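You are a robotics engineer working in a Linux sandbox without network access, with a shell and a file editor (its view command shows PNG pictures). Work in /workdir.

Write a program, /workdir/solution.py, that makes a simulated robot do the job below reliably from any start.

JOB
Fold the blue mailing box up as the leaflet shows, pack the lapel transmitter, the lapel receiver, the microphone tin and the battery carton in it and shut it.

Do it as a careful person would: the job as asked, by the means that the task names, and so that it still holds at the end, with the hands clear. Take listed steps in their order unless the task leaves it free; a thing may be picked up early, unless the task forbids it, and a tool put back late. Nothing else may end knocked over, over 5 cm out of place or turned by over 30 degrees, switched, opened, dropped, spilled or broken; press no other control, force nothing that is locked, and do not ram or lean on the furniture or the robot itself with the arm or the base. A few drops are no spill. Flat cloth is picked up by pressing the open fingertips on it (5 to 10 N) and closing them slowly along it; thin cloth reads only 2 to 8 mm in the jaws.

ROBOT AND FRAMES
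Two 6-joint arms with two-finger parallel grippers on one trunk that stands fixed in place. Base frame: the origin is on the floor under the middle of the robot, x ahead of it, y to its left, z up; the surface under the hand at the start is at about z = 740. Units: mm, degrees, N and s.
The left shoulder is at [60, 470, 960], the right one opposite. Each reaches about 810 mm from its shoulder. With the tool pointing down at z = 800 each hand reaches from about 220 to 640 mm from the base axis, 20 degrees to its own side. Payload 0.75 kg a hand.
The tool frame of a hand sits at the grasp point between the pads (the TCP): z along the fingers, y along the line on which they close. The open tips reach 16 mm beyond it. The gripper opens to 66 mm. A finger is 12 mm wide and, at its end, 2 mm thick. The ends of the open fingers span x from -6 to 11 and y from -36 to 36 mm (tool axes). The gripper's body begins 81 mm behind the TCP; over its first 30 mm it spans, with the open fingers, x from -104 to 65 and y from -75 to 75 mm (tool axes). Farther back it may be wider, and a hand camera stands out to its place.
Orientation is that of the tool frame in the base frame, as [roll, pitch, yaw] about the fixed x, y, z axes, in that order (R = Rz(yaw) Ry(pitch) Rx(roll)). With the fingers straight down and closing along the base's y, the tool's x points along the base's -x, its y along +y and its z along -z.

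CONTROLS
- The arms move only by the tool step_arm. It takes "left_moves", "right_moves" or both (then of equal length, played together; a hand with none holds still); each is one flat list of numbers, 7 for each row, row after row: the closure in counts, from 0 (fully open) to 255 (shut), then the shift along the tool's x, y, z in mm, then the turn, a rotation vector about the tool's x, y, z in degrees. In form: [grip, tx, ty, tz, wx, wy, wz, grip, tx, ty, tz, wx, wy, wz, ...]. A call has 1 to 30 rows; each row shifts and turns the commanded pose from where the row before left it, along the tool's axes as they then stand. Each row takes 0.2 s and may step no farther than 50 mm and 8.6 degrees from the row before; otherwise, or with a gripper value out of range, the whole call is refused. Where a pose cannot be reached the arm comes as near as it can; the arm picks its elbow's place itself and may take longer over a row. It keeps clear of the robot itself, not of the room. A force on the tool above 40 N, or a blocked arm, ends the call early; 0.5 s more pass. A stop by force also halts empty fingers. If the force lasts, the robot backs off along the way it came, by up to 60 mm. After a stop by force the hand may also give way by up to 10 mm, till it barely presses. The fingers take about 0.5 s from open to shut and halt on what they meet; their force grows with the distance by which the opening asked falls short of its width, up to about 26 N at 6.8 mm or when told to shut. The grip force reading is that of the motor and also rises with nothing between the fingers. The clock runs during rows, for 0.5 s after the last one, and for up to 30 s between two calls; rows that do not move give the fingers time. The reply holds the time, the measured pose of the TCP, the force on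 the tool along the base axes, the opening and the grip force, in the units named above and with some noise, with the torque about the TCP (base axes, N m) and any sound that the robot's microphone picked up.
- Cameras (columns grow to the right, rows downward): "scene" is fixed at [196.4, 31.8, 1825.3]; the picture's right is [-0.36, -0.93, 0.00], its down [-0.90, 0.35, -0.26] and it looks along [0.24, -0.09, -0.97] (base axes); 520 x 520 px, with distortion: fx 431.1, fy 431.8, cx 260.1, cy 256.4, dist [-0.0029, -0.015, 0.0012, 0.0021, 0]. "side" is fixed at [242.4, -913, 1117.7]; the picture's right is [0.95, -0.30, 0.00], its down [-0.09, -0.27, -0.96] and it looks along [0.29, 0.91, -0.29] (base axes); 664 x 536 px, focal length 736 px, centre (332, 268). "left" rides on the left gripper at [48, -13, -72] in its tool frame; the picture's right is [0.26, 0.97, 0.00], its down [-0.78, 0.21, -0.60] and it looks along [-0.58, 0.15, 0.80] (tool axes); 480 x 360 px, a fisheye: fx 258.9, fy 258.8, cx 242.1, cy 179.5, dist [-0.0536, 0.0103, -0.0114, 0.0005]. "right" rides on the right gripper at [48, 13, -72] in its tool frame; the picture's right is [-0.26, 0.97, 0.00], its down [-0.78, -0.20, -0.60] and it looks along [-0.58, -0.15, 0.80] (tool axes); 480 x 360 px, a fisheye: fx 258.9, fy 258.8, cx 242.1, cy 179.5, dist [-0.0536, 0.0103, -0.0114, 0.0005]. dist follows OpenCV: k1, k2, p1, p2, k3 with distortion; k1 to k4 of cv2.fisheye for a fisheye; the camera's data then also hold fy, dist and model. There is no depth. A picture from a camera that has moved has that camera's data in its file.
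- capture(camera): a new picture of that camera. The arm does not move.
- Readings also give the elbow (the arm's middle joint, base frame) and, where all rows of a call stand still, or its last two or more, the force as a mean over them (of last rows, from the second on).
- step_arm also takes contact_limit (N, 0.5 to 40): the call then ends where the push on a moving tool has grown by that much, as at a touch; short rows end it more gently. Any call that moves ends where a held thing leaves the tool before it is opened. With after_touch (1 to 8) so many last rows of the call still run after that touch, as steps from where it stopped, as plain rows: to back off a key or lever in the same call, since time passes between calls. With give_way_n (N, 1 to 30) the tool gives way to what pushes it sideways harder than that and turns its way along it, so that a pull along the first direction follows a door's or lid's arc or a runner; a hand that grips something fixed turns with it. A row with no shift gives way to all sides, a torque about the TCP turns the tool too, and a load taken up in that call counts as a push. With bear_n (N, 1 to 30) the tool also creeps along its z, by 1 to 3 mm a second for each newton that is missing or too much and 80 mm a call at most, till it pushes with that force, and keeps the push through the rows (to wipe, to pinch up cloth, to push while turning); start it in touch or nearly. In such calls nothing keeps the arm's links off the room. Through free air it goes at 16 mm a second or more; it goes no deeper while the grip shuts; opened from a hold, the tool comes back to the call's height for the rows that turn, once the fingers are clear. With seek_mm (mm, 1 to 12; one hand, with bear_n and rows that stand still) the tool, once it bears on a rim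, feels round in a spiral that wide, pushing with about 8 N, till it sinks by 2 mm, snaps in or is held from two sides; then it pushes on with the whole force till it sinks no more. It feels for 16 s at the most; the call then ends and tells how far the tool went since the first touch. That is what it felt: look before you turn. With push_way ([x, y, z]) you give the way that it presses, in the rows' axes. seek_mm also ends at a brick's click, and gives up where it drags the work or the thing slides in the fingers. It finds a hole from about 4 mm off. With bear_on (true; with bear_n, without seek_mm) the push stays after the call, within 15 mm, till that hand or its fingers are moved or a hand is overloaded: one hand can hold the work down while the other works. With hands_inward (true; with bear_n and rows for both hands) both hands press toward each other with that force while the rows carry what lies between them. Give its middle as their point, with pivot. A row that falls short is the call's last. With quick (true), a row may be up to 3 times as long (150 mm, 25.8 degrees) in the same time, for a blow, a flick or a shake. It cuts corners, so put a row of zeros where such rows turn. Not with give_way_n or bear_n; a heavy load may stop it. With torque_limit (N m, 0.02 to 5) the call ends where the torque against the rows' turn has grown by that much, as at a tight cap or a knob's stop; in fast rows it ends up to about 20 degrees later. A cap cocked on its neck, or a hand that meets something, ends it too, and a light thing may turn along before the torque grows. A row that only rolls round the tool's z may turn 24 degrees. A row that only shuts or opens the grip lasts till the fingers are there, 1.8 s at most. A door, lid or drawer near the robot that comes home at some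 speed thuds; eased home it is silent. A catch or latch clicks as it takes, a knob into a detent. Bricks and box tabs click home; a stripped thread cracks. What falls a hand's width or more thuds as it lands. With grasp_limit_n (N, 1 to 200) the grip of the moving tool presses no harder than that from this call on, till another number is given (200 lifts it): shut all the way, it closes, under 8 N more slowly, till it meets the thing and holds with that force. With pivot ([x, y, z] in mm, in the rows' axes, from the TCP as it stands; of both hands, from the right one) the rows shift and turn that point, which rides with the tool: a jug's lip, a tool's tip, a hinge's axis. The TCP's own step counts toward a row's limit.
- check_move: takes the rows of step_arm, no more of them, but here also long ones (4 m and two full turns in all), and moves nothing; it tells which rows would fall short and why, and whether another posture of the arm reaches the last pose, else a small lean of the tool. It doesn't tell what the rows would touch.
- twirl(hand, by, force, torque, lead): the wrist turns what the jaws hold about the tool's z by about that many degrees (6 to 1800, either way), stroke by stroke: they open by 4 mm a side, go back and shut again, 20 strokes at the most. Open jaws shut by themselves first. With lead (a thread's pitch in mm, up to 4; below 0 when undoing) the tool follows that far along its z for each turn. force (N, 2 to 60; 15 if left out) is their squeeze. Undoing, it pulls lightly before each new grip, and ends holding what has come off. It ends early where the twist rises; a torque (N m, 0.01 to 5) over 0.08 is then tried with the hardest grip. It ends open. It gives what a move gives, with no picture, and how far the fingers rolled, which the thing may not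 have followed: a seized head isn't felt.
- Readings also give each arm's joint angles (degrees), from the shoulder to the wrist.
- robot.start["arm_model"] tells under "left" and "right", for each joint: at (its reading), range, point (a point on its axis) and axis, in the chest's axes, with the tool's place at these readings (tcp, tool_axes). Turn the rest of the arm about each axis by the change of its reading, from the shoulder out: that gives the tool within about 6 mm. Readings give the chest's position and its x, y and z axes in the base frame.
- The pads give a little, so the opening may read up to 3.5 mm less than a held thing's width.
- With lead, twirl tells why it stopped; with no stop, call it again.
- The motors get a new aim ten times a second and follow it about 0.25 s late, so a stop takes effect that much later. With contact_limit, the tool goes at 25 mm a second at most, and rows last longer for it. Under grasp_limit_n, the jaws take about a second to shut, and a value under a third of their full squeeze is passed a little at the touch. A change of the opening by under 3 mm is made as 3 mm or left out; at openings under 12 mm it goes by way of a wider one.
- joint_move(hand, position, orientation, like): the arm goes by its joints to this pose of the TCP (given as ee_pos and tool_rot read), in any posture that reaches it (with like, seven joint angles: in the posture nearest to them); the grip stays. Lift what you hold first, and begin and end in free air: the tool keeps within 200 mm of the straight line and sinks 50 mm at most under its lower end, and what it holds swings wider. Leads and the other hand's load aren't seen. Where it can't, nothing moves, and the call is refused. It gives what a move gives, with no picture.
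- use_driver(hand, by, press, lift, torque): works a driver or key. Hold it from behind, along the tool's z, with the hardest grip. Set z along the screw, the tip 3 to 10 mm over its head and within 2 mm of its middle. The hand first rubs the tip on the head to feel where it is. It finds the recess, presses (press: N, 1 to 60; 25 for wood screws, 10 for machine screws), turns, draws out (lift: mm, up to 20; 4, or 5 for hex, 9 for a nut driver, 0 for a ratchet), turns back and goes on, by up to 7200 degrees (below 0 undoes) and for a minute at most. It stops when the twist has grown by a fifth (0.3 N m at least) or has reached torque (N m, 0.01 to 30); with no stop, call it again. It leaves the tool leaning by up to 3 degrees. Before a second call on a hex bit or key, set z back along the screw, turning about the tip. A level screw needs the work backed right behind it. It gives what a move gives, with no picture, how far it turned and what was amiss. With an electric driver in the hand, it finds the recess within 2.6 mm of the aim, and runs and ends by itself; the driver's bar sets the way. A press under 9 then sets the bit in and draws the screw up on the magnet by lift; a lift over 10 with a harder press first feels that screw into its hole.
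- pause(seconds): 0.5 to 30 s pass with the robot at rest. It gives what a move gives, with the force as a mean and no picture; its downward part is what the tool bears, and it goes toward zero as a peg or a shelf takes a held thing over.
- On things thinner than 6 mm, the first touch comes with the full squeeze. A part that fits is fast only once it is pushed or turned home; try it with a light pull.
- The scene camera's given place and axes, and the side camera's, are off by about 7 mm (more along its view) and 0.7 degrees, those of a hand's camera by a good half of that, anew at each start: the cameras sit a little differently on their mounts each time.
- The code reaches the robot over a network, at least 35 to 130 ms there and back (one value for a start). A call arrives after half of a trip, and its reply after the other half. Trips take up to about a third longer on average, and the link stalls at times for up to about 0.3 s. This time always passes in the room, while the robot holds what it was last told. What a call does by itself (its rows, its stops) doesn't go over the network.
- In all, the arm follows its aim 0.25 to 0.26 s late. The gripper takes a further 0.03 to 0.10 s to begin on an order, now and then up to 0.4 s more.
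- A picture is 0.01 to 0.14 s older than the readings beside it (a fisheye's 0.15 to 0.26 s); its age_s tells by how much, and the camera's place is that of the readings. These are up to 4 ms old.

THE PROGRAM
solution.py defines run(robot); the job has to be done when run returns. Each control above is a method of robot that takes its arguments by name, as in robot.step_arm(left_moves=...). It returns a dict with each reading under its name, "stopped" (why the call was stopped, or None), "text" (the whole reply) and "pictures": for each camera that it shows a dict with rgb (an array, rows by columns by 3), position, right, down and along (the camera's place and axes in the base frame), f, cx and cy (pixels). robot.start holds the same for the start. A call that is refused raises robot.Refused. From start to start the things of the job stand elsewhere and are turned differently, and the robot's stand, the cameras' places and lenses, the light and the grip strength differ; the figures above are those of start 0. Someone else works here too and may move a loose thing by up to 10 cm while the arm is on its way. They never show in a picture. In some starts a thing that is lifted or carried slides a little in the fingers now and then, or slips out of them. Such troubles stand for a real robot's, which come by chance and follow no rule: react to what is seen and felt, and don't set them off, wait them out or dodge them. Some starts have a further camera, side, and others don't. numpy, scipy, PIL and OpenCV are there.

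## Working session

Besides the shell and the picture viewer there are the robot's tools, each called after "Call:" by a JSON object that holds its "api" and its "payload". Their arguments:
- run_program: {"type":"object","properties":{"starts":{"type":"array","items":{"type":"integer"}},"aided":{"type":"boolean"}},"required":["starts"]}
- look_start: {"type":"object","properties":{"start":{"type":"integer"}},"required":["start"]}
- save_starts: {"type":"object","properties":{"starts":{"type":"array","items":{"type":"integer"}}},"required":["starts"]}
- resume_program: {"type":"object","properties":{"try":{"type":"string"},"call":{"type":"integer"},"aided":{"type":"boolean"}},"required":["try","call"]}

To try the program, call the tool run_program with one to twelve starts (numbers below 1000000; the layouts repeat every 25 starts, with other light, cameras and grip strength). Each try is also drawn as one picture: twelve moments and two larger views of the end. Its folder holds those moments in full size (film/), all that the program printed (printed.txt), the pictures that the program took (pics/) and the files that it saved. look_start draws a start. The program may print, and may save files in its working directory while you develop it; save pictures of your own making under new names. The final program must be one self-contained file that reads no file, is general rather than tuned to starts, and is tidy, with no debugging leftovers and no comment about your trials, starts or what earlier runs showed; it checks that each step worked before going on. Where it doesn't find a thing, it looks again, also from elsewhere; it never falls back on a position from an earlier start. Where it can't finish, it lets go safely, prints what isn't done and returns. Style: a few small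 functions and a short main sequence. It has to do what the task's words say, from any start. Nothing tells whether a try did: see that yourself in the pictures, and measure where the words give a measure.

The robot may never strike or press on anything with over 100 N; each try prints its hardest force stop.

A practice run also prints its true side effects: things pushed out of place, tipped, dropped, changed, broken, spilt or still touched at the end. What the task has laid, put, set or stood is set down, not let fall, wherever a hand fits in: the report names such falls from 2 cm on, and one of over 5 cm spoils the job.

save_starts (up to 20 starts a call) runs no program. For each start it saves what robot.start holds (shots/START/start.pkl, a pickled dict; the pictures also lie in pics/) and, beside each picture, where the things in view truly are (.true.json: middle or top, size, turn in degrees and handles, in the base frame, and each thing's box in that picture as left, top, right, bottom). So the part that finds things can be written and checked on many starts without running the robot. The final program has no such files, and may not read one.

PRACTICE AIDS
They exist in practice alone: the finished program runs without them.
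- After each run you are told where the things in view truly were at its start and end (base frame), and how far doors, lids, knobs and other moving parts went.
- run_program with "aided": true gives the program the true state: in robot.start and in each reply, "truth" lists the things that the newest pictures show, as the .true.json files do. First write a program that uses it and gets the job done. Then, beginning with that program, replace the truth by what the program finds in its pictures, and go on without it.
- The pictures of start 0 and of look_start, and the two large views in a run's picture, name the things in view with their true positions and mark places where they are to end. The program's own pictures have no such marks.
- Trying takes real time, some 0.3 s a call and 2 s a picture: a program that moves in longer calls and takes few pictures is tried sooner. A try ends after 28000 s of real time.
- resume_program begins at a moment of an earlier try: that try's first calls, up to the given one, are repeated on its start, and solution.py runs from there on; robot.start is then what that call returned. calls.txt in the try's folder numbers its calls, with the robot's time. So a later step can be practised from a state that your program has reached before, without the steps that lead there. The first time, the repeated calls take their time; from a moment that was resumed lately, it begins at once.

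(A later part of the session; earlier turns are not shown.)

```bash
cd /workdir; wc -l dev/p[0-9]*.py; cat dev/p0_core.py dev/p1_move.py
```

```text
  275 dev/p0_core.py
  238 dev/p1_move.py
  251 dev/p2_see.py
   63 dev/p3_calib.py
  211 dev/p4_items.py
  400 dev/p5_fold.py
   88 dev/p6_shut.py
   43 dev/p7_main.py
 1569 total
"""Folds the blue mailing box, packs the four parts of the microphone set in it and shuts it."""
import re
from contextlib import suppress
from itertools import product

import cv2
import numpy as np
from scipy.spatial.transform import Rotation

TABLE = 740.0
HANDS = ('left', 'right')
SIDE = {'left': 1, 'right': -1}
UP = np.array([0.0, 0.0, 1.0])


class Trouble(Exception):
    """A step did not go as it should."""


# ---------------------------------------------------------------- geometry

def unit(v):
    v = np.asarray(v, float)
    return v / np.linalg.norm(v)


def rot(axis, degrees):
    return cv2.Rodrigues(unit(axis) * np.radians(degrees))[0]


def frame(position=(0, 0, 0), axes=None):
    T = np.eye(4)
    T[:3, 3] = position
    if axes is not None:
        T[:3, :3] = axes
    return T


def inverse(T):
    return frame(-T[:3, :3].T @ T[:3, 3], T[:3, :3].T)


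def apply(T, points):
    return np.asarray(points, float) @ T[:3, :3].T + T[:3, 3]


def turn_about(point, axis, degrees):
    R = rot(axis, degrees)
    return frame(point - R @ np.asarray(point, float), R)


def twist(v):
    """The frame of a shift (mm) and a rotation vector (degrees)."""
    return frame(v[:3], cv2.Rodrigues(np.radians(v[3:6]))[0])


def untwist(T):
    return np.r_[T[:3, 3], np.degrees(Rotation.from_matrix(T[:3, :3]).as_rotvec())]


def blend(A, B, share):
    return A @ twist(untwist(inverse(A) @ B) * share)


def flat_pose(x, y, yaw):
    return frame((x, y, TABLE), rot(UP, yaw))


def heading_of(v):
    return np.degrees(np.arctan2(v[1], v[0]))


def wrap(degrees):
    return (degrees + 180) % 360 - 180


def tool_axes(heading, slope, roll=0.0):
    """Fingers pointing towards a compass heading and down by a slope; at roll 0
    they close level, with the camera below and the bracket above them."""
    level = np.array([[0, 0, 1.0], [0, 1, 0], [-1, 0, 0]])
    return rot(UP, heading) @ rot((0, 1, 0), slope) @ level @ rot(UP, roll)


def aim(along, closing):
    """Tool axes with the fingers along one direction, closing as nearly as can be along another."""
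    z = unit(along)
    y = unit(closing - z * np.dot(closing, z))
    return np.c_[np.cross(y, z), y, z]


def cos_sin(degrees):
    return np.cos(np.radians(degrees)), np.sin(np.radians(degrees))


# ---------------------------------------------------------------- cameras

def camera_pose(pic):
    u, _, vt = np.linalg.svd(np.array([pic['right'], pic['down'], pic['along']], float).T)
    return frame(pic['position'], u @ vt)


def project(pic, camera, points):
    c = apply(inverse(camera), points)
    d = pic.get('dist')
    if pic.get('model') == 'fisheye':
        r = np.hypot(c[..., 0], c[..., 1]) + 1e-9
        t = np.minimum(np.arctan2(r, c[..., 2]), 1.35)
        q = t * t
        s = t * (1 + q * (d[0] + q * (d[1] + q * (d[2] + q * d[3])))) / r
        x, y = c[..., 0] * s, c[..., 1] * s
    else:
        z = np.maximum(c[..., 2], 1.0)
        x, y = c[..., 0] / z, c[..., 1] / z
        if d is not None:
            q = np.minimum(x * x + y * y, 1.5)
            k = 1 + q * (d[0] + q * (d[1] + q * d[4]))
            x, y = (x * k + 2 * d[2] * x * y + d[3] * (q + 2 * x * x),
                    y * k + d[2] * (q + 2 * y * y) + 2 * d[3] * x * y)
    return np.stack([pic['f'] * x + pic['cx'], pic.get('fy', pic['f']) * y + pic['cy']], -1)


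def cast(points, eye, z):
    """Where points seem to lie on the level plane at height z, to an eye above them."""
    return (eye + (points - eye) * (eye[2] - z) / np.maximum(eye[2] - points[:, 2:], 1.0))[:, :2]


# ---------------------------------------------------------------- kinematics

UPPER_ARM, FOREARM, WRIST_TO_TCP = np.hypot(300, 60), 300.0, 199.7
ELBOW_SET = np.degrees(np.arctan2(60, 300))


def links(hand, q):
    """Frames of the six joints and of the tool, at these joint readings."""
    s = SIDE[hand]
    steps = (((60, 470 * s, 960), UP, -s * q[0]), ((0, 0, 0), (0, 1, 0), q[1]),
             ((60, 0, 300), (0, 1, 0), q[2] - 90), ((200, 0, 0), (1, 0, 0), -s * q[3]),
             ((100, 0, 0), (0, 1, 0), q[4]), ((WRIST_TO_TCP, 0, 0), (1, 0, 0), -s * q[5]))
    T, out = np.eye(4), []
    for shift, axis, angle in steps:
        T = T @ frame(shift, rot(axis, angle))
        out.append(T)
    return out + [T @ frame(axes=tool_axes(0, 0))]


def joints_for(hand, T, near=None):
    """Joint angles (elbow up; the wrist as near as can be to a posture) for a tool pose,
    and the reach to spare in mm."""
    s = SIDE[hand]
    w = T[:3, 3] - WRIST_TO_TCP * T[:3, 2] - (60, 470 * s, 960)
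    heading, out, span = heading_of(w), np.hypot(w[0], w[1]), np.linalg.norm(w)
    spare = UPPER_ARM + FOREARM - span
    at_shoulder = np.degrees(np.arccos(np.clip((UPPER_ARM**2 + span**2 - FOREARM**2) / (2 * UPPER_ARM * span), -1, 1)))
    at_elbow = np.degrees(np.arccos(np.clip((UPPER_ARM**2 + FOREARM**2 - span**2) / (2 * UPPER_ARM * FOREARM), -1, 1)))
    lean = 90 - np.degrees(np.arctan2(w[2], out)) - at_shoulder - ELBOW_SET
    bend = 180 - at_elbow + ELBOW_SET
    M = (rot(UP, heading) @ rot((0, 1, 0), lean + bend - 90)).T @ T[:3, :3] @ tool_axes(0, 0).T
    pitch = np.degrees(np.arccos(np.clip(M[0, 0], -1, 1)))
    roll = np.degrees(np.arctan2(M[1, 0], -M[2, 0]))
    spin = np.degrees(np.arctan2(M[0, 1], M[0, 2]))
    if abs(wrap(-s * roll - (0 if near is None else near[3]))) > (120 if near is None else 90):
        roll, pitch, spin = wrap(roll + 180), -pitch, wrap(spin + 180)
    return np.array([-s * heading, lean, bend, -s * roll, pitch, -s * spin]), spare


def bearing(hand, point):
    """The heading from a hand's shoulder to a point."""
    return heading_of(point[:2] - np.array([60, 470 * SIDE[hand]]))


def block(x, y, z, spacing=12.0):
    """Points on the surface of a block with these spans."""
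    axes = [np.linspace(a, b, max(2, int(abs(b - a) / spacing) + 2)) for a, b in (x, y, z)]
    grid = np.stack(np.meshgrid(*axes, indexing='ij'), -1).reshape(-1, 3)
    return grid[np.any((grid == grid.min(0)) | (grid == grid.max(0)), axis=1)]


FINGER_PROFILE = np.array([[15, -1, 8, 1.2], [0, -6, 11, 7], [-25, -12, 15, 16], [-42, -15, 21, 23],
                           [-50, -16, 24, 26], [-81, -18, 23, 26]], float)


def finger_points():
    """The surface of the finger on the +y side, shut: its section at each z is given by FINGER_PROFILE."""
    points = []
    for z in np.r_[15:-50:-4, -50:-82:-8]:
        x0, x1, thick = (np.interp(-z, -FINGER_PROFILE[:, 0], FINGER_PROFILE[:, k]) for k in (1, 2, 3))
        points.append(block((x0, x1), (0, thick), (z, z), 7.0))
    return np.unique(np.concatenate(points), axis=0)


FINGER = finger_points()
BODY = np.concatenate([block((-22, 24), (-68, 68), (-81, -97)), block((-30, 24), (-32, 32), (-97, -200), 18),
                       block((36, 62), (-24, 24), (-62, -90)), block((-104, -30), (-23, 23), (-84, -135), 15)])


def hand_points(width):
    return np.concatenate([FINGER + (0, width / 2, 0), (FINGER + (0, width / 2, 0)) * (1, -1, 1), BODY])


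def arm_balls(hand, q):
    """Centres of balls (some 40 mm in radius) that fill the arm from the shoulder to the wrist."""
    frames = links(hand, q)
    shoulder, elbow, wrist = (frames[k][:3, 3] for k in (1, 2, 4))
    return np.concatenate([np.linspace(shoulder, elbow, 8), np.linspace(elbow, wrist, 9), [apply(frames[5], (-150, 0, 0))]])


# ---------------------------------------------------------------- the box

CARD = 2.6
HALF_W, HALF_D, WALL = 101.5, 81.5, 53.0


def rectangle(x0, x1, y0, y1):
    return [(x0, y0), (x1, y0), (x1, y1), (x0, y1)]


def symmetric(half):
    return half + [(-x, y) for x, y in reversed(half)]


def blank_panels():
    """Each panel: its parent, a point and the axis of its crease, and its outline on the flat blank.
    The box's x runs along the front wall and its y towards the lid."""
    panels = {
        'base': (None, None, None, rectangle(-HALF_W, HALF_W, -HALF_D, HALF_D)),
        'front': ('base', (0, -81.5), (-1, 0), rectangle(-100.5, 100.5, -134.7, -81.5)),
        'rim': ('front', (0, -134.7), (-1, 0), rectangle(-98.5, 98.5, -141.5, -134.7)),
        'inner': ('rim', (0, -141.5), (-1, 0), symmetric(
            [(98, -141.5), (95, -192.6), (73, -192.6), (72, -195.5), (40, -195.5), (39, -192.6)])),
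        'back': ('base', (0, 81.5), (1, 0), rectangle(-100.5, 100.5, 81.5, 134.5)),
        'lid': ('back', (0, 134.5), (1, 0), rectangle(-96, 96, 134.5, 287.5)),
        'flap': ('lid', (0, 287.5), (1, 0), symmetric([(92, 287.5), (80, 332)]))}
    wing = [(96, 138.5), (110, 146.5), (122, 159), (141, 190.5), (141, 263), (96, 280)]
    ear = [(103.5, 78.5), (152.7, 78.5), (152.7, 119), (142.5, 137.5), (103.5, 137.5)]
    for s, mark in ((1, '+'), (-1, '-')):
        panels['side' + mark] = ('base', (s * HALF_W, 0), (0, -s), rectangle(s * HALF_W, s * 154.5, -78.5, 78.5))
        panels['wing' + mark] = ('lid', (s * 96, 0), (0, -s), [(s * x, y) for x, y in wing])
        for e, end in ((1, 'back'), (-1, 'front')):
            panels[end + ' ear' + mark] = ('side' + mark, (0, e * 78.5), (e, 0), [(s * x, e * y) for x, y in ear])
    return panels


PANELS = blank_panels()


def panel_frames(folds):
    """Where each panel of the blank gets to with the creases folded by these angles."""
    out = {}
    for name, (parent, point, axis, _) in PANELS.items():
        out[name] = np.eye(4) if parent is None else out[parent] @ turn_about(
            np.r_[point, CARD / 2], np.r_[axis, 0], folds.get(name, 0.0))
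    return out


class Box:
    """What is known of the box. Its frame has x away from the robot and y towards
    the lid, so it is a mirrored frame where the lid lies to the right."""

    def __init__(self, place, mirror):
        self.place, self.mirror, self.folds = np.array(place, float), mirror, {}
        self.lid_hand, self.front_hand = HANDS[::mirror]

    def pose(self, place=None):
        return flat_pose(*(self.place if place is None else place)) @ np.diag([1, self.mirror, 1, 1])

    def mark(self, point, axes, tip, push=(0, 0, 0), width=None):
        """Puts a point of the tool (tip) at a point of the box."""
        B = self.pose()
        R = B[:3, :3] @ axes
        return Mark(frame(apply(B, point) - R @ np.asarray(tip, float), R * (1, self.mirror, 1)), B[:3, :3] @ push, width)

    def outlines(self, eye, folds, place=None):
        """The panels as they cover the table, to an eye."""
        return [cast(apply(self.pose(place) @ T, [(x, y, CARD) for x, y in PANELS[name][3]]), eye, TABLE)
                for name, T in panel_frames(folds).items()]


# ---------------------------------------------------------------- motion

LINK_MASSES = ((1, 0.79, (20, 0, 210)), (2, 0.32, (105, 0, 0)), (3, 0.41, (50, 0, 0)),
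               (4, 0.115, (46, 0, 10)), (5, 0.85, (75, 0, 20)))


def joint_axes(hand, frames):
    s = -SIDE[hand]
    return np.array([T[:3, :3] @ a for T, a in zip(
        frames, ((0, 0, s), (0, 1, 0), (0, 1, 0), (s, 0, 0), (0, 1, 0), (s, 0, 0)))])


def weight_torques(hand, q):
    frames = links(hand, q)
    axes, out = joint_axes(hand, frames), np.zeros(6)
    for link, mass, centre in LINK_MASSES:
        arms = (apply(frames[link], centre) - np.array([T[:3, 3] for T in frames[:link + 1]])) / 1000
        out[:link + 1] += np.sum(axes[:link + 1] * np.cross(arms, (0, 0, -9.81 * mass)), axis=1)
    return out


def force_torques(hand, q, force):
    frames = links(hand, q)
    arms = (frames[-1][:3, 3] - np.array([T[:3, 3] for T in frames[:6]])) / 1000
    return np.sum(joint_axes(hand, frames) * np.cross(arms, force), axis=1)


def correction(hand, q, errors):
    """From where a tool is read to where it is, given the joints' offsets and the shoulder's shift."""
    return frame(errors[6:9]) @ links(hand, q + errors[:6])[-1] @ inverse(links(hand, q)[-1])


OPEN = 66.0
SAG = np.array([0, 0.155, 0.07, 0.2, 0.22, 0])
GIVE = np.array([0.5, 0.33, 0.25, 0.8, 0.6, 0])
DRAG = np.array([0.32, 0.16, 0.37, 0.18, 0.09, 0.38])
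DRAG_BY_LOAD = np.array([0, 0.067, 0.017, 0.06, 0.03, 0])


class Arm:
    """One arm: its calibration, the pose it was told and the pose that is meant by it."""

    def __init__(self, hand, start):
        self.hand, self.errors = hand, np.zeros(9)
        self.width = OPEN
        self.restart(start)

    def restart(self, reply):
        self.posture = self.strained = self.angles(reply) + self.errors[:6]
        self.meant, self.push, self.way = self.pose(reply), np.zeros(3), np.zeros(6)
        self.go_slack(reply)

    def go_slack(self, reply):
        """After a stop, the robot aims the arm so that it stays where it is."""
        q = self.angles(reply)
        self.told, self.lost = links(self.hand, q - SAG * weight_torques(self.hand, q))[-1], True

    def angles(self, reply):
        return np.delete(reply[self.hand + '_joint angles'], 2)

    def reading(self, reply):
        axes = Rotation.from_euler('xyz', reply[self.hand + '_tool_rot'], degrees=True).as_matrix()
        return frame(reply[self.hand + '_ee_pos'], axes)

    def pose(self, reply):
        return correction(self.hand, self.angles(reply), self.errors) @ self.reading(reply)

    def joints(self, T, near=None):
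        return joints_for(self.hand, frame(-self.errors[6:9]) @ T, near)[0]

    def tool(self, q):
        return frame(self.errors[6:9]) @ links(self.hand, q)[-1]

    def order_for(self, T, push):
        """The pose to tell the arm so that, with its errors, sag and friction, it truly
        gets to T and pushes there with that force."""
        q = self.joints(T, self.posture)
        weight, effort = weight_torques(self.hand, q), force_torques(self.hand, q, push)
        strained = q + GIVE * effort
        self.way = np.clip(self.way + wrap(strained - self.strained) / 0.15, -1, 1)
        self.meant, self.posture, self.strained, self.push = T, q, strained, push
        lead = self.way * (DRAG + DRAG_BY_LOAD * np.abs(weight - effort)) - SAG * weight
        return links(self.hand, strained - self.errors[:6] + lead)[-1]


class Mark:
    """A point of a hand's path: the tool's pose, its push there and the opening (None: as before)."""

    def __init__(self, pose, push=(0, 0, 0), width=None):
        self.pose, self.push, self.width = pose, np.asarray(push, float), width

    def shifted(self, shift):
        return Mark(frame(shift) @ self.pose, width=self.width)


class Arms:
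    """Both arms: turns paths of true poses into rows."""

    def __init__(self, robot):
        self.robot, self.last = robot, robot.start
        self.arm = {h: Arm(h, robot.start) for h in HANDS}
        self.camera_errors = {'left': np.zeros(15), 'right': np.zeros(15), 'scene': np.zeros(6)}
        self.surveys, self.wood, self.clicks, self.holder = [], {}, 0, None

    def pose(self, hand):
        return self.arm[hand].pose(self.last)

    def here(self, hand):
        arm = self.arm[hand]
        return Mark(arm.meant, arm.push, arm.width)

    def lag(self, hand):
        """From where a hand is meant to be to where it is."""
        return (self.pose(hand) - self.arm[hand].meant)[:3, 3]

    def width(self, hand):
        return self.last[hand + '_width']

    def wait(self, seconds):
        self.last = self.robot.pause(seconds=seconds)

    def send(self, orders, **options):
        """Plays one call's worth of orders. Gives the reason if it was stopped."""
        moves = {}
        for h, steps in orders.items():
            arm, rows = self.arm[h], []
            for T, width in steps:
                rows += [np.clip(255 * (1 - width / OPEN), 0, 255), *untwist(inverse(arm.told) @ T)]
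                arm.told = T
            moves[h + '_moves'] = [float(v) for v in rows]
        self.last = self.robot.step_arm(**moves, **options)
        self.clicks += self.last.get('heard', '').count('click')
        if self.last['stopped']:
            for arm in self.arm.values():
                arm.go_slack(self.last)
        return self.last['stopped'] or ('a pose was out of reach' if 'hand out of reach' in self.last['text'] else None)

    def play(self, orders, step=48, patience=4, **options):
        """Plays lists of orders. Both arms go slack at a stop, which also comes when a panel slips from
        between the fingers or snaps. So they ease back to their orders and go on, unless it recurs."""
        standing = {h: (arm.told, arm.width) for h, arm in self.arm.items()}
        orders = self.within_row_limits(orders, step)
        while any(orders.values()):
            stop, done = self.send({h: o[:30] for h, o in orders.items()}, **options), 30
            if stop:
                patience -= 1 if 'left the tool' in stop else 3
                if patience < 0 or not self.last['stopped']:
                    for h in HANDS if self.last['stopped'] else orders:
                        self.arm[h].restart(self.last)
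                    raise Trouble(stop)
                done = int((re.findall(r'row (\d+)', stop) or [30])[0])
                self.play({h: orders[h][:done][-1:] if h in orders else [standing[h]] for h in HANDS}, 12, patience)
            orders = {h: o[done:] for h, o in orders.items()}

    def find_aim(self, hand):
        """After a move that was cut short, the arm's aim isn't known: this tells it a new one outright."""
        arm = self.arm[hand]
        arm.told, arm.lost = arm.order_for(arm.meant, np.zeros(3)), False
        self.last = self.robot.joint_move(
            hand=hand, position=arm.told[:3, 3].tolist(), like=self.last[hand + '_joint angles'],
            orientation=Rotation.from_matrix(arm.told[:3, :3]).as_euler('xyz', degrees=True).tolist())

    def move(self, paths, step=20.0, turn=6.0, rest=0, **options):
        """Moves the hands through their lists of marks, together."""
        paths = {h: [p] if isinstance(p, Mark) else p for h, p in paths.items()}
        orders = {h: [] for h in paths}
        for i in range(max(len(p) for p in paths.values())):
            legs = {h: (self.here(h), p[min(i, len(p) - 1)]) for h, p in paths.items()}
            n = max(rows_between(a, b, step, turn) for a, b in legs.values())
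            for h, (a, b) in legs.items():
                self.arm[h].width = a.width if b.width is None else b.width
                for t in np.arange(1, n + 1) / n:
                    order = self.arm[h].order_for(blend(a.pose, b.pose, t), a.push + (b.push - a.push) * t)
                    orders[h].append((order, a.width + (self.arm[h].width - a.width) * t))
        self.play({h: o + o[-1:] * rest for h, o in orders.items()}, **options)

    def insist(self, hand, most):
        """Pushes harder, up to a force, where the hand has been held back from its mark."""
        here = self.here(hand)
        push = here.push - 0.55 * self.lag(hand)
        self.move({hand: Mark(here.pose, push * min(1.0, most / np.linalg.norm(push)))}, rest=2)

    def travel(self, goals, clear=TABLE + 110, **options):
        """A long move by the joints, with the TCP kept above a height on the way."""
        paths = {}
        for h, goal in goals.items():
            arm = self.arm[h]
            ends = [frame((0, 0, max(0, clear - T[2, 3]))) @ T for T in (arm.meant, goal.pose)]
            a, b = arm.joints(ends[0], arm.posture), arm.joints(ends[1])
            way = [arm.tool(a + (b - a) * t) for t in np.linspace(0, 1, 9)]
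            paths[h] = [Mark(frame((0, 0, max(0, clear - T[2, 3]))) @ T, width=goal.width if i else None)
                        for i, T in enumerate(way)] + [goal]
        self.move(paths, step=40, turn=8, **options)

    def within_row_limits(self, orders, step):
        out = {h: [(self.arm[h].told, None)] for h in orders}
        for steps in zip(*orders.values()):
            legs = {h: (out[h][-1][0], T, width) for h, (T, width) in zip(orders, steps)}
            n = max(rows_between(Mark(a), Mark(b), step, 8.3) for a, b, _ in legs.values())
            for h, (a, b, width) in legs.items():
                out[h] += [(blend(a, b, k / n), width) for k in range(1, n + 1)]
        return {h: o[1:] for h, o in out.items()}


def rows_between(a, b, step, turn):
    gap = untwist(inverse(a.pose) @ b.pose)
    return int(max(np.linalg.norm(gap[:3]) / step, np.linalg.norm(gap[3:]) / turn, np.linalg.norm(b.push - a.push) / 6)) + 1


PARKED = {h: Mark(frame((250, 460 * SIDE[h], 950), tool_axes(0, 90))) for h in HANDS}


def park(arms, *hands):
    moving = {h: PARKED[h] for h in hands or HANDS if not np.allclose(arms.arm[h].meant, PARKED[h].pose, atol=0.01)}
    if moving:
        arms.travel(moving)
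    for h in moving:
        if arms.arm[h].lost:
            arms.find_aim(h)
            arms.move({h: PARKED[h]})


def let_go(arms, hand, height=70):
    here = arms.here(hand)
    arms.move({hand: [here.shifted((0, 0, 0)), here.shifted((0, 0, height))]}, step=15)


def retreat(arms):
    """Eases the hands off whatever they touch and parks them, last the one that holds the box down."""
    for hand in sorted(HANDS, key=lambda h: h == arms.holder):
        for _ in range(3):
            with suppress(Trouble, arms.robot.Refused):
                loose = Mark(arms.pose(hand), width=min(OPEN, arms.width(hand) + 16 * (arms.width(hand) > 1.5)))
                arms.move({hand: [loose] * 3 + [loose.shifted(max(0, TABLE + 130 - loose.pose[2, 3]) * UP)]}, step=10, grasp_limit_n=200)
                park(arms, hand)
                break
```

```bash
cd /workdir; cat dev/p2_see.py dev/p3_calib.py
```

```text
# ---------------------------------------------------------------- pictures

def true_camera(pic, errors):
    if pic['name'] in HANDS:
        return correction(pic['name'], pic['joints'], errors) @ pic['given'] @ twist(errors[9:15])
    return pic['given'] @ twist(errors)


def clear_of_arms(arms, pic):
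    """The mask of a picture's pixels that the robot doesn't hide."""
    rows, columns = np.indices(pic['rgb'].shape[:2])
    free = (np.hypot(columns - pic['cx'], rows - pic['cy']) < pic['f'] * 1.02).astype(np.uint8)
    for h, arm in arms.arm.items():
        hand = apply(arms.pose(h), hand_points(arms.width(h)))
        for points, radius in [(hand[:-len(BODY)], 4)] if h == pic['name'] else [(hand, 14), (arm_balls(h, arm.posture), 44)]:
            points = points[apply(inverse(pic['camera']), points)[:, 2] > radius]
            sizes = pic['f'] * radius / np.linalg.norm(points - pic['camera'][:3, 3], axis=1)
            for (u, v), size in zip(project(pic, pic['camera'], points), sizes):
                cv2.circle(free, (int(u), int(v)), int(size) + 1, 0, -1)
    return free > 0


TABLE_POINTS = block((270, 600), (-520, 520), (TABLE, TABLE))


def colour_masks(arms, pic):
    """Sorts the pixels by their tint against that of the table's wood, whatever the light."""
    free = clear_of_arms(arms, pic)
    v = np.log(cv2.GaussianBlur(pic['rgb'].astype(np.float32), (0, 0), 0.6) + 8)
    table = sample(v * free[..., None], project(pic, pic['camera'], TABLE_POINTS[None]))[0]
    table = table[(table[:, 0] - table[:, 2] > 0.15) & (table[:, 0] > 4.2)]
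    if len(table) > 40:
        arms.wood[pic['name']] = np.median(table, axis=0)
    v -= arms.wood.get(pic['name'], (5.1, 4.9, 4.65))
    red, blue, light = v[..., 0] - v[..., 1], v[..., 2] - v[..., 1], v[..., :2].mean(axis=2)
    wood = (np.abs(red) < 0.14) & (-0.24 < blue) & (blue < 0.16) & (light > -0.85)
    card = (red < -0.36) & (blue > 0.42)
    masks = {'wood': wood, 'card': card, 'thing': ~wood & ~card, 'red': red > 0.2, 'yellow': (blue < -0.3) & (light > -0.3),
             'green': (red < -0.31) & (blue < 0.27) & (light > -0.7), 'black': ~card & (light < -0.65),
             'grey': ~card & (red < -0.12) & (blue > 0.18) & (light > -0.55), 'seen': free}
    return {name: (mask & free).astype(np.float32) for name, mask in masks.items()}


def look(arms, name='scene'):
    """A new picture, with its camera's true pose and its colours sorted."""
    pic = dict(arms.robot.capture(camera=name)['pictures'][name], name=name)
    pic['given'] = camera_pose(pic)
    if name in HANDS:
        pic['joints'] = arms.arm[name].angles(arms.last)
    pic['camera'] = true_camera(pic, arms.camera_errors[name])
    pic['colours'] = colour_masks(arms, pic)
    return pic


def sample(image, pixels):
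    px = np.asarray(pixels, np.float32)
    return cv2.remap(image, px[..., 0], px[..., 1], cv2.INTER_LINEAR, borderMode=cv2.BORDER_CONSTANT)


class TopView:
    """A picture's colours, laid out on a patch of a level plane."""

    def __init__(self, pic, centre, span, mm, z=TABLE):
        self.eye, self.mm, self.z = pic['camera'][:3, 3], mm, z
        self.corner = np.asarray(centre[:2], float) - np.asarray(span) / 2
        grid = np.stack(np.meshgrid(*(np.arange(0, s, mm) for s in span), [z], indexing='ij'), -1)[:, :, 0]
        pixels = project(pic, pic['camera'], grid + np.r_[self.corner, 0])
        self.colour = {name: sample(mask, pixels) for name, mask in pic['colours'].items()}

    def draw(self, outlines, margin=0, around=None):
        """The mask of some outlines, grown by a margin: on this view, or as a kernel around a point."""
        corner, shape = self.corner, self.colour['seen'].shape
        if around is not None:
            half = np.ceil((np.abs(np.concatenate(outlines) - around).max(axis=0) + margin) / self.mm).astype(int) + 1
            corner, shape = around - half * self.mm, 2 * half + 1
        mask = np.zeros(shape, np.uint8)
        for outline in outlines:
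            points = np.round((outline - corner)[:, ::-1] / self.mm * 8).astype(np.int32)
            cv2.fillPoly(mask, [points], 1, shift=3)
            if margin:
                cv2.polylines(mask, [points], True, 1, int(2 * margin / self.mm), shift=3)
        return mask.astype(np.float32)

    def card(self):
        """The card's mask, without the blue floor beyond the table."""
        wood = cv2.morphologyEx((self.colour['wood'] > 0.7).astype(np.uint8), cv2.MORPH_OPEN, np.ones((3, 3)))
        table = np.zeros(wood.shape, np.float32)
        if wood.any():
            cv2.fillConvexPoly(table, cv2.convexHull(cv2.findNonZero(wood)), 1)
        return self.colour['card'] * table

    def peak(self, scores):
        """The highest score and its place."""
        return scores.max(), self.corner + self.mm * np.array(np.unravel_index(scores.argmax(), scores.shape))


def summed(image, kernel):
    return cv2.filter2D(image, -1, kernel, borderType=cv2.BORDER_CONSTANT)


# ---------------------------------------------------------------- seeing the box

def outline_samples(spacing=7.0):
    """Points along the panels' borders: panel, place on the blank, and direction of the border."""
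    names, points, along = [], [], []
    for name, (_, _, _, outline) in PANELS.items():
        corners = np.array(outline, float)
        for a, b in zip(corners, np.roll(corners, -1, axis=0)):
            n = max(1, int(np.linalg.norm(b - a) / spacing))
            for k in range(n):
                names.append(name)
                points.append(a + (b - a) * (k + 0.5) / n)
                along.append(unit(b - a))
    return np.array([list(PANELS).index(n) for n in names]), np.array(points), np.array(along)


EDGE_PANEL, EDGE_POINT, EDGE_ALONG = outline_samples()


def edge_points(folds):
    """The borders' points in the box's frame, their directions, and the step from there to the card's face."""
    T = np.array(list(panel_frames(folds).values()))[EDGE_PANEL]
    half = T[:, :3, 2] * CARD / 2
    return (np.einsum('nij,nj->ni', T[:, :3, :2], EDGE_POINT) + T[:, :3, 3] + half,
            np.einsum('nij,nj->ni', T[:, :3, :2], EDGE_ALONG), half)


def silhouette(pic, camera, folds):
    """The box's mask in a picture, with the camera given in the box's frame."""
    h, w = pic['rgb'].shape[:2]
    mask = np.zeros((h * 2, w * 2), np.uint8)
    for name, T in panel_frames(folds).items():
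        corners = np.array(PANELS[name][3], float)
        border = np.concatenate([np.linspace(a, b, 10, endpoint=False) for a, b in zip(corners, np.roll(corners, -1, 0))])
        for z in (0, CARD):
            px = project(pic, camera, apply(T, np.c_[border, np.full(len(border), z)]))
            cv2.fillPoly(mask, [np.round(np.clip(px * 2 + 0.5, -5000, 5000) * 8).astype(np.int32)], 1, shift=3)
    return cv2.resize(mask.astype(np.float32), (w, h), interpolation=cv2.INTER_AREA)


def match_edges(pic, camera, folds, reach):
    """For the points of the box's silhouette: where card turns to wood within reach of them.
    Gives their numbers, the face they lie on, the picture's normals and the pixels found."""
    middle, along, half = edge_points(folds)
    px = project(pic, camera, middle)
    tangent = project(pic, camera, middle + along) - px
    normal = np.c_[tangent[:, 1], -tangent[:, 0]] / (np.linalg.norm(tangent, axis=1, keepdims=True) + 1e-9)
    face = np.sum((project(pic, camera, middle + half) - px) * normal, axis=1)
    mask = silhouette(pic, camera, folds)
    probe = (np.abs(face)[:, None] + np.array([2.0, 4.0, 7.0]))[..., None] * normal[:, None]
    ahead, behind = sample(mask, px[:, None] + probe), sample(mask, px[:, None] - probe)
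    out = np.where(ahead.max(1) < 0.3, 1, 0) - np.where(behind.max(1) < 0.3, 1, 0)
    normal = normal * out[:, None]
    start = px + np.abs(face)[:, None] * normal
    steps = np.arange(-reach - 4, reach + 4.01, 0.5)
    across = start[:, None] + steps[None, :, None] * normal[:, None]
    card, wood = (sample(pic['colours'][name], across) > 0.5 for name in ('card', 'wood'))
    red = sample(pic['rgb'][..., 0].astype(np.float32), across)
    edge = card[:, :-14] & card[:, 2:-12] & wood[:, 12:-2] & wood[:, 14:]
    rise = np.where(edge, red[:, 9:-5] - red[:, 5:-9], 0) * np.exp(-0.5 * (steps[7:-7] / (0.8 * reach + 1))**2)
    best = rise.argmax(axis=1)
    good = np.flatnonzero((out != 0) & (rise.max(axis=1) > 8) & (apply(inverse(camera), middle)[:, 2] > 25))
    window = red[good[:, None], best[good, None] + np.arange(15)]
    low, high = window[:, :3].mean(1, keepdims=True), window[:, -3:].mean(1, keepdims=True)
    share = np.clip((window - low) / np.maximum(high - low, 1), 0, 1)
    offset = steps[best[good] + 14] + 0.25 - 0.5 * share.sum(axis=1)
    return good, np.sign(face * out)[good], normal[good], start[good] + offset[:, None] * normal[good]


def edge_errors(pic, camera, folds, match):
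    good, face, normal, found = match
    middle, _, half = edge_points(folds) if folds else FLAT_EDGES
    return np.sum((project(pic, camera, middle[good] + face[:, None] * half[good]) - found) * normal, axis=1)


FLAT_EDGES = edge_points({})


def fit_edges(views, x, reaches):
    """Fits unknowns x, each in units of its likely size, to the box's edges. A view is a picture, the
    numbers of its unknowns, and a function of them that gives the camera in the box's frame and the folds.
    Gives the unknowns, and for each view the errors that are left, in pixels."""
    for reach in reaches:
        matches = [match_edges(pic, *model(x[own]), reach) for pic, own, model in views]
        for _ in range(2):
            stiffness, pull, left = 0.5 * np.eye(len(x)), 0.5 * x, []
            for (pic, own, model), match in zip(views, matches):
                errors = edge_errors(pic, *model(x[own]), match)
                slopes = np.array([edge_errors(pic, *model(x[own] + step), match) - errors
                                   for step in 0.01 * np.eye(len(own))]) / 0.01
                weighted = slopes / (1 + (errors / max(0.7, reach / 4))**2)
                stiffness[np.ix_(own, own)] += weighted @ slopes.T
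                pull[own] += weighted @ errors
                left.append(errors)
            x = x - np.linalg.solve(stiffness, pull)
    return x, left


def search_box(pic, box, yaws, states=({},)):
    """Notes the place and the folds, among these yaws and states, with which the box covers most card and least wood."""
    view = TopView(pic, (450, 0), (800, 1300), 3.0)
    evidence, found = view.card() - view.colour['wood'], []
    for yaw, state in product(yaws, states):
        folds = {**box.folds, **state}
        kernel = view.draw(box.outlines(view.eye, folds, np.r_[box.place[:2], yaw]), around=box.place[:2])
        score, place = view.peak(summed(evidence, kernel))
        found.append((score, np.r_[place, yaw], folds))
    _, box.place, box.folds = max(found, key=lambda f: f[0])


def fit_box(pic, box):
    """Refines the box's place by its edges. Gives the angles that its folds seem to have."""
    start, names = box.place.copy(), list(box.folds)

    def model(v):
        return (inverse(box.pose(start + v[:3] * (10, 10, 3))) @ pic['camera'],
                {name: box.folds[name] + 6 * change for name, change in zip(names, v[3:])})
    x, (errors,) = fit_edges([(pic, np.arange(3 + len(names)), model)], np.zeros(3 + len(names)), (6, 4, 2))
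    if np.sum(np.abs(errors) < 1) < 25:
        raise Trouble('the box cannot be made out')
    box.place = start + x[:3] * (10, 10, 3)
    return model(x)[1]


def locate(arms, box, states=({},)):
    """Finds the box anew with the scene camera. Gives that picture."""
    pic = look(arms)
    search_box(pic, box, box.place[2] + np.arange(-30, 31, 3), states)
    fit_box(pic, box)
    return pic


def find_blank(arms):
    park(arms)
    pic, box = look(arms), Box((400, 0, 0), 1)
    search_box(pic, box, np.arange(-180, 180, 3))
    if abs(box.place[2]) > 90:
        box = Box((*box.place[:2], wrap(box.place[2] + 180)), -1)
    fit_box(pic, box)
    return box


def still_covered(pic, box, panel):
    """Of the table that a panel should have left bare, the share that card still covers."""
    view = TopView(pic, box.place, (600, 900), 2.0)
    flat = box.outlines(view.eye, {})[list(PANELS).index(panel)]
    bare = view.draw([flat]) * (1 - view.draw(box.outlines(view.eye, box.folds), 6))
    card, wood = np.sum(bare * view.card()), np.sum(bare * view.colour['wood'])
    return card / max(card + wood, 30)


# ---------------------------------------------------------------- calibration

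ARM_ERROR_SIZES = np.r_[0.4, 0.5, 0.6, 1.0, 2.5, 3.5, 6, 6, 4, 3, 3, 4, 0.4, 0.4, 0.4]
SCENE_ERROR_SIZES = np.r_[4, 4, 8, 0.3, 0.3, 0.5]
PLACE_ERROR_SIZES = np.r_[30, 30, 3]
SURVEY_POSES = ((40, 200, 0, 55, 0), (60, 120, -25, 50, -60), (40, 130, 0, 80, -90),
                (0, 100, 0, 50, 0), (40, 130, 0, 75, 90), (20, 150, 25, 50, 60))


def survey_pictures(arms, hand, box):
    """Pictures of the flat blank from a hand in several postures."""
    centre = np.minimum(apply(box.pose(), (0, 60, 0)), (440, np.inf, np.inf))
    s, heading, pics = SIDE[hand], bearing(hand, centre), []
    for back, height, turn, slope, roll in SURVEY_POSES:
        T = frame(centre + rot(UP, heading + s * turn) @ (-back, 0, height), tool_axes(heading + s * turn, slope, s * roll))
        while joints_for(hand, T)[1] < 25:
            T[:3, 3] -= rot(UP, heading) @ (10, 0, 0)
        while joints_for(hand, T)[0][4] < 14:
            T = turn_about(T[:3, 3], rot(UP, heading)[:, 1], 4) @ T
        arms.travel({hand: Mark(T, width=OPEN)}, clear=TABLE + 80, rest=2)
        pics.append(look(arms, hand))
    park(arms, hand)
    return pics


def calibrate(arms, box, surveys):
    """Fits both arms' joint offsets, the three cameras' mounts and the blank's places to the surveys."""
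    sizes = np.r_[ARM_ERROR_SIZES, ARM_ERROR_SIZES, SCENE_ERROR_SIZES, np.tile(PLACE_ERROR_SIZES, len(surveys))]
    numbers = {'left': np.arange(15), 'right': np.arange(15, 30), 'scene': np.arange(30, 36)}

    def view(pic, k, place):
        own = np.r_[numbers[pic['name']], 36 + 3 * k + np.arange(3)]
        return pic, own, lambda v: (
            inverse(box.pose(place + (v * sizes[own])[-3:])) @ true_camera(pic, (v * sizes[own])[:-3]), {})
    known = np.concatenate([arms.camera_errors[name] for name in numbers] + [np.zeros(3 * len(surveys))])
    x, left = fit_edges([view(pic, k, place) for k, (place, pics) in enumerate(surveys) for pic in pics],
                        known / sizes, (50, 40, 25, 12, 6, 3) if len(surveys) == 1 else (8, 3))
    x *= sizes
    names = [pic['name'] for _, pics in surveys for pic in pics]
    for name in numbers:
        errors = np.concatenate([e for e, n in zip(left, names) if n == name])
        if np.sum(np.abs(errors) < 1) < (60 if name == 'scene' else 250):
            raise Trouble('the %s camera does not agree with the blank' % name)
    for h, arm in arms.arm.items():
        arm.errors = x[numbers[h][:9]]
        arm.meant = arms.pose(h)
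        arm.posture = arm.strained = arm.joints(arm.meant)
    arms.camera_errors = {name: x[own] for name, own in numbers.items()}
    arms.surveys = [(place + change, pics) for (place, pics), change in zip(surveys, x[36:].reshape(-1, 3))]
    box.place = arms.surveys[-1][0].copy()


def survey(arms, box):
    """Learns where the hands and cameras truly are, with the flat blank as the gauge."""
    pics, place = [locate(arms, box)], box.place.copy()
    for hand in HANDS:
        pics += survey_pictures(arms, hand, box)
    locate(arms, box)
    if np.abs(box.place - place).max() > 2:
        raise Trouble('the blank was moved during the survey')
    calibrate(arms, box, arms.surveys + [(place, pics)])
```

```bash
cd /workdir; cat dev/p4_items.py
```

```text
# ---------------------------------------------------------------- the things to pack

class Item:
    """A thing to pack: its size, the shares of the colours that mark it, and its berth (offset from
    the middle of the box's inside and heading of its length). Its place is x, y and the heading of its length."""

    def __init__(self, name, length, width, colours, berth):
        self.name, self.length, self.width, self.colours, self.berth = name, length, width, colours, berth
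        self.round, self.place = length == width, None

    def outline(self, heading, lean):
        """The outline around its middle, seen with its top displaced against its foot by lean."""
        turns = np.linspace(0, 2 * np.pi, 24)
        corners = np.c_[np.cos(turns), np.sin(turns)] if self.round else np.array(rectangle(-1, 1, -1, 1))
        face = corners * (self.length / 2, self.width / 2) @ rot(UP, heading)[:2, :2].T
        return cv2.convexHull(np.float32(np.r_[face - lean / 2, face + lean / 2]))[:, 0]


ITEM_HEIGHT = 19.0


def microphone_set():
    return [Item('lapel transmitter', 64, 46, {'black': 0.25, 'green': 0.06}, (45, -25, 0)),
            Item('lapel receiver', 64, 46, {'grey': 0.35, 'green': 0.06}, (-40, -25, 0)),
            Item('microphone tin', 49, 49, {'red': 0.45}, (42, 35, -90)),
            Item('battery carton', 54, 31, {'yellow': 0.3}, (-40, 30, 0))]


def match_item(view, item, headings, lean):
    """The best place for a blob of the item's shape and colours with free ground around it, and its score."""
    found, middle = [], np.zeros(2)
    for heading in [0] if item.round else headings:
        outline = [item.outline(heading, lean)]
        body, gap, ring = (view.draw(outline, margin, middle) for margin in (0, 2, 10))

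        def share(colour):
            return summed(view.colour[colour], body) / body.sum()
        clutter = view.colour['thing'] + 0.5 * (1 - view.colour['seen'])
        scores = share('thing') - (summed(clutter, ring) - summed(clutter, gap)) / (ring.sum() - gap.sum())
        for colour, least in item.colours.items():
            scores *= np.clip(share(colour) / least, 0.7 * (colour == 'green'), 1)
        score, place = view.peak(scores)
        found.append((score, *place, heading))
    return max(found)[0], np.array(max(found)[1:])


def spot_item(pic, item, centre=(480, 0), span=(640, 1400)):
    """Looks for an item in a picture, and notes its place if it is there."""
    z = TABLE + ITEM_HEIGHT / 2
    _, place = match_item(TopView(pic, centre, span, 3.0, z), item, range(0, 180, 15), np.zeros(2))
    view = TopView(pic, place, (130, 130), 1.0, z)
    lean = (place[:2] - view.eye[:2]) * ITEM_HEIGHT / (view.eye[2] - z)
    score, place = match_item(view, item, place[2] + np.arange(-21, 22, 3), lean)
    if item.round:
        place[2] = bearing('left' if place[1] > 0 else 'right', place)
    if score > 0.55:
        item.place = place
    return score > 0.55


def find_item(arms, item, items):
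    """Looks for all items with the scene camera. If the one that is wanted
    isn't seen, looks for it with each hand's camera, from place to place."""
    park(arms)
    pic = look(arms)
    if item in [other for other in items if spot_item(pic, other)]:
        return
    for x, y in ((250, 460), (390, 430), (510, 400), (270, 170), (410, 170)):
        for hand in HANDS:
            arms.travel({hand: Mark(frame((x, y * SIDE[hand], 950), tool_axes(0, 85)), width=OPEN)}, rest=2)
            found = spot_item(look(arms, hand), item)
            park(arms, hand)
            if found:
                return
    raise Trouble('the %s is nowhere to be seen' % item.name)


STEEP = 80
HOVER = frame((0, 0, -110))


def grip_pose(hand, place, slope, skew=0):
    """The tool's pose for an item at a place, with the fingers closing across its width."""
    outward = bearing(hand, place)
    axes = tool_axes(outward + wrap(2 * (place[2] - outward)) / 2 + skew, slope)
    return frame(np.r_[place[:2], TABLE + 12] - axes @ (3.5, 0, 9), axes)


def awkwardness(hand, T):
    """How near a grip comes to the end of the arm's reach, to a straight or
    over-bent wrist, to the robot's stand and to the things at the back."""
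    (q, spare), (over, spare_over) = joints_for(hand, T), joints_for(hand, T @ HOVER)
    body = apply(T, BODY)
    if min(spare, spare_over) < 20 or q[1] > 66 or np.any((body[:, 0] < 195) & (body[:, 2] < 850)):
        return np.inf
    if min(q[4], over[4]) < 14 or over[4] > 108 or abs(q[3] - over[3]) > 25 or abs(q[5]) > 155:
        return np.inf
    return 3 * max(0, q[1] - 58) + max(0, body[:, 0].max() - max(620, T[0, 3] + 40))


def plan_grip(item):
    """The hand, slope and skew for the steepest and squarest grip that comes easily."""
    cost, *way = min((abs(STEEP - slope) + abs(skew) + awkwardness(hand, grip_pose(hand, item.place, slope, skew))
                      - 0.05 * SIDE[hand] * item.place[1], hand, slope, skew)
                     for hand in HANDS for slope in range(50, 111, 10) for skew in (0, 12, -12, 24, -24))
    if cost == np.inf:
        raise Trouble('the %s is out of reach' % item.name)
    return way


def hover_over(arms, item):
    """Brings a hand over the item, and follows it with that hand's camera if it has been moved."""
    for _ in range(3):
        hand, slope, skew = plan_grip(item)
        park(arms, *(h for h in HANDS if h != hand))
        expected = grip_pose(hand, item.place, slope, skew)
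        arms.travel({hand: Mark(expected @ HOVER, width=OPEN)}, rest=2)
        if not spot_item(look(arms, hand), item, item.place, (330, 330)):
            break
        T = grip_pose(hand, item.place, slope, skew)
        if np.abs(untwist(inverse(expected) @ T)).max() < 15:
            return hand, slope, T
    raise Trouble('the %s is not where it was seen' % item.name)


def check_held(arms, hand, item):
    if not 12 < arms.width(hand) < item.width + 8:
        raise Trouble('the %s is not in the fingers' % item.name)


def lower(arms, hand, T):
    """Lowers what the hand holds until it stands. Tells whether that is as low as it was meant to."""
    arms.move({hand: [Mark(frame(6 * UP) @ T), Mark(T, -2 * UP)]}, step=14, rest=2)
    return arms.lag(hand)[2] < 9


def leave(arms, hand, T):
    arms.move({hand: Mark(T, width=min(OPEN, arms.width(hand) + 11))}, rest=2, grasp_limit_n=200)
    arms.move({hand: Mark(T @ HOVER)}, step=20, rest=2)


def carry(arms, item, goal, height, floor=0.0, gap=20):
    """Takes an item to a goal, no higher than need be, and sees that it stands there."""
    hand, slope, start = hover_over(arms, item)
    end = frame(floor * UP) @ grip_pose(hand, goal, slope)
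    arms.move({hand: [Mark(start @ frame((0, 0, -back)), width=min(OPEN, item.width + gap)) for back in (70, 25, 0)]}, step=14, rest=1)
    if arms.lag(hand)[2] > 7:
        raise Trouble('a finger has come down on the %s' % item.name)
    arms.move({hand: Mark(start, width=0)}, rest=6, grasp_limit_n=20)
    check_held(arms, hand, item)
    try:
        arms.travel({hand: Mark(frame(height * UP) @ end)}, clear=start[2, 3] + height, rest=1)
        check_held(arms, hand, item)
        if not lower(arms, hand, end):
            raise Trouble('something lies where the %s is to go' % item.name)
    except Trouble:
        if arms.width(hand) > 12:
            arms.travel({hand: Mark(frame(height * UP) @ start)}, clear=start[2, 3] + height)
            lower(arms, hand, start)
            leave(arms, hand, start)
        raise
    leave(arms, hand, end)
    arms.move({hand: Mark(end @ HOVER, width=OPEN)}, rest=2)
    if not spot_item(look(arms, hand), item, goal, (200, 200)) or np.linalg.norm(item.place[:2] - goal[:2]) > 20:
        raise Trouble('the %s is not where it was put' % item.name)


def in_the_way(item, box):
    """Whether an item lies where the box is worked on, or where the grip for packing it doesn't come easily."""
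    x, y, _ = item.place
    return (x < 650 and -385 < y * box.mirror < 410) or plan_grip(item)[1] != STEEP


def set_aside(arms, item, items):
    """Moves an item to a free spot at its end of the table, from where a steep grip comes easily."""
    hand, slope, skew = plan_grip(item)
    posture = joints_for(hand, grip_pose(hand, item.place, slope, skew))[0]
    others = [other.place[:2] for other in items if other is not item and other.place is not None]

    def cost(spot):
        T = grip_pose(hand, spot, slope)
        crowding = sum(max(0, 100 - np.linalg.norm(spot[:2] - other)) for other in others)
        effort = np.abs(joints_for(hand, T)[0] - posture).sum() + abs(spot[0] - 420) + abs(spot[1])
        return 20 * crowding + effort + awkwardness(hand, T) + awkwardness(hand, grip_pose(hand, spot, STEEP))
    spots = product(range(350, 531, 20), SIDE[hand] * np.array([440, 480, 530]), (0, 40, -40))
    carry(arms, item, min((np.array(spot, float) for spot in spots), key=cost), 32)


def clear_away(arms, box, item, items):
    find_item(arms, item, items)
    if in_the_way(item, box):
        set_aside(arms, item, items)
    park(arms)


def inside(box, item):
    x, y, _ = apply(inverse(box.pose()), np.r_[item.place[:2], TABLE])
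    return abs(x) < 80 and abs(y) < 55


def pack(arms, box, item, items):
    find_item(arms, item, items)
    locate(arms, box)
    if plan_grip(item)[1] != STEEP:
        set_aside(arms, item, items)
    x, y, heading = item.berth
    berth = np.r_[apply(flat_pose(*box.place), (x, y + 3 * box.mirror, 0))[:2], heading + box.place[2]]
    carry(arms, item, berth, 68, floor=CARD - 1, gap=12 if inside(box, item) else 20)
    park(arms)
```

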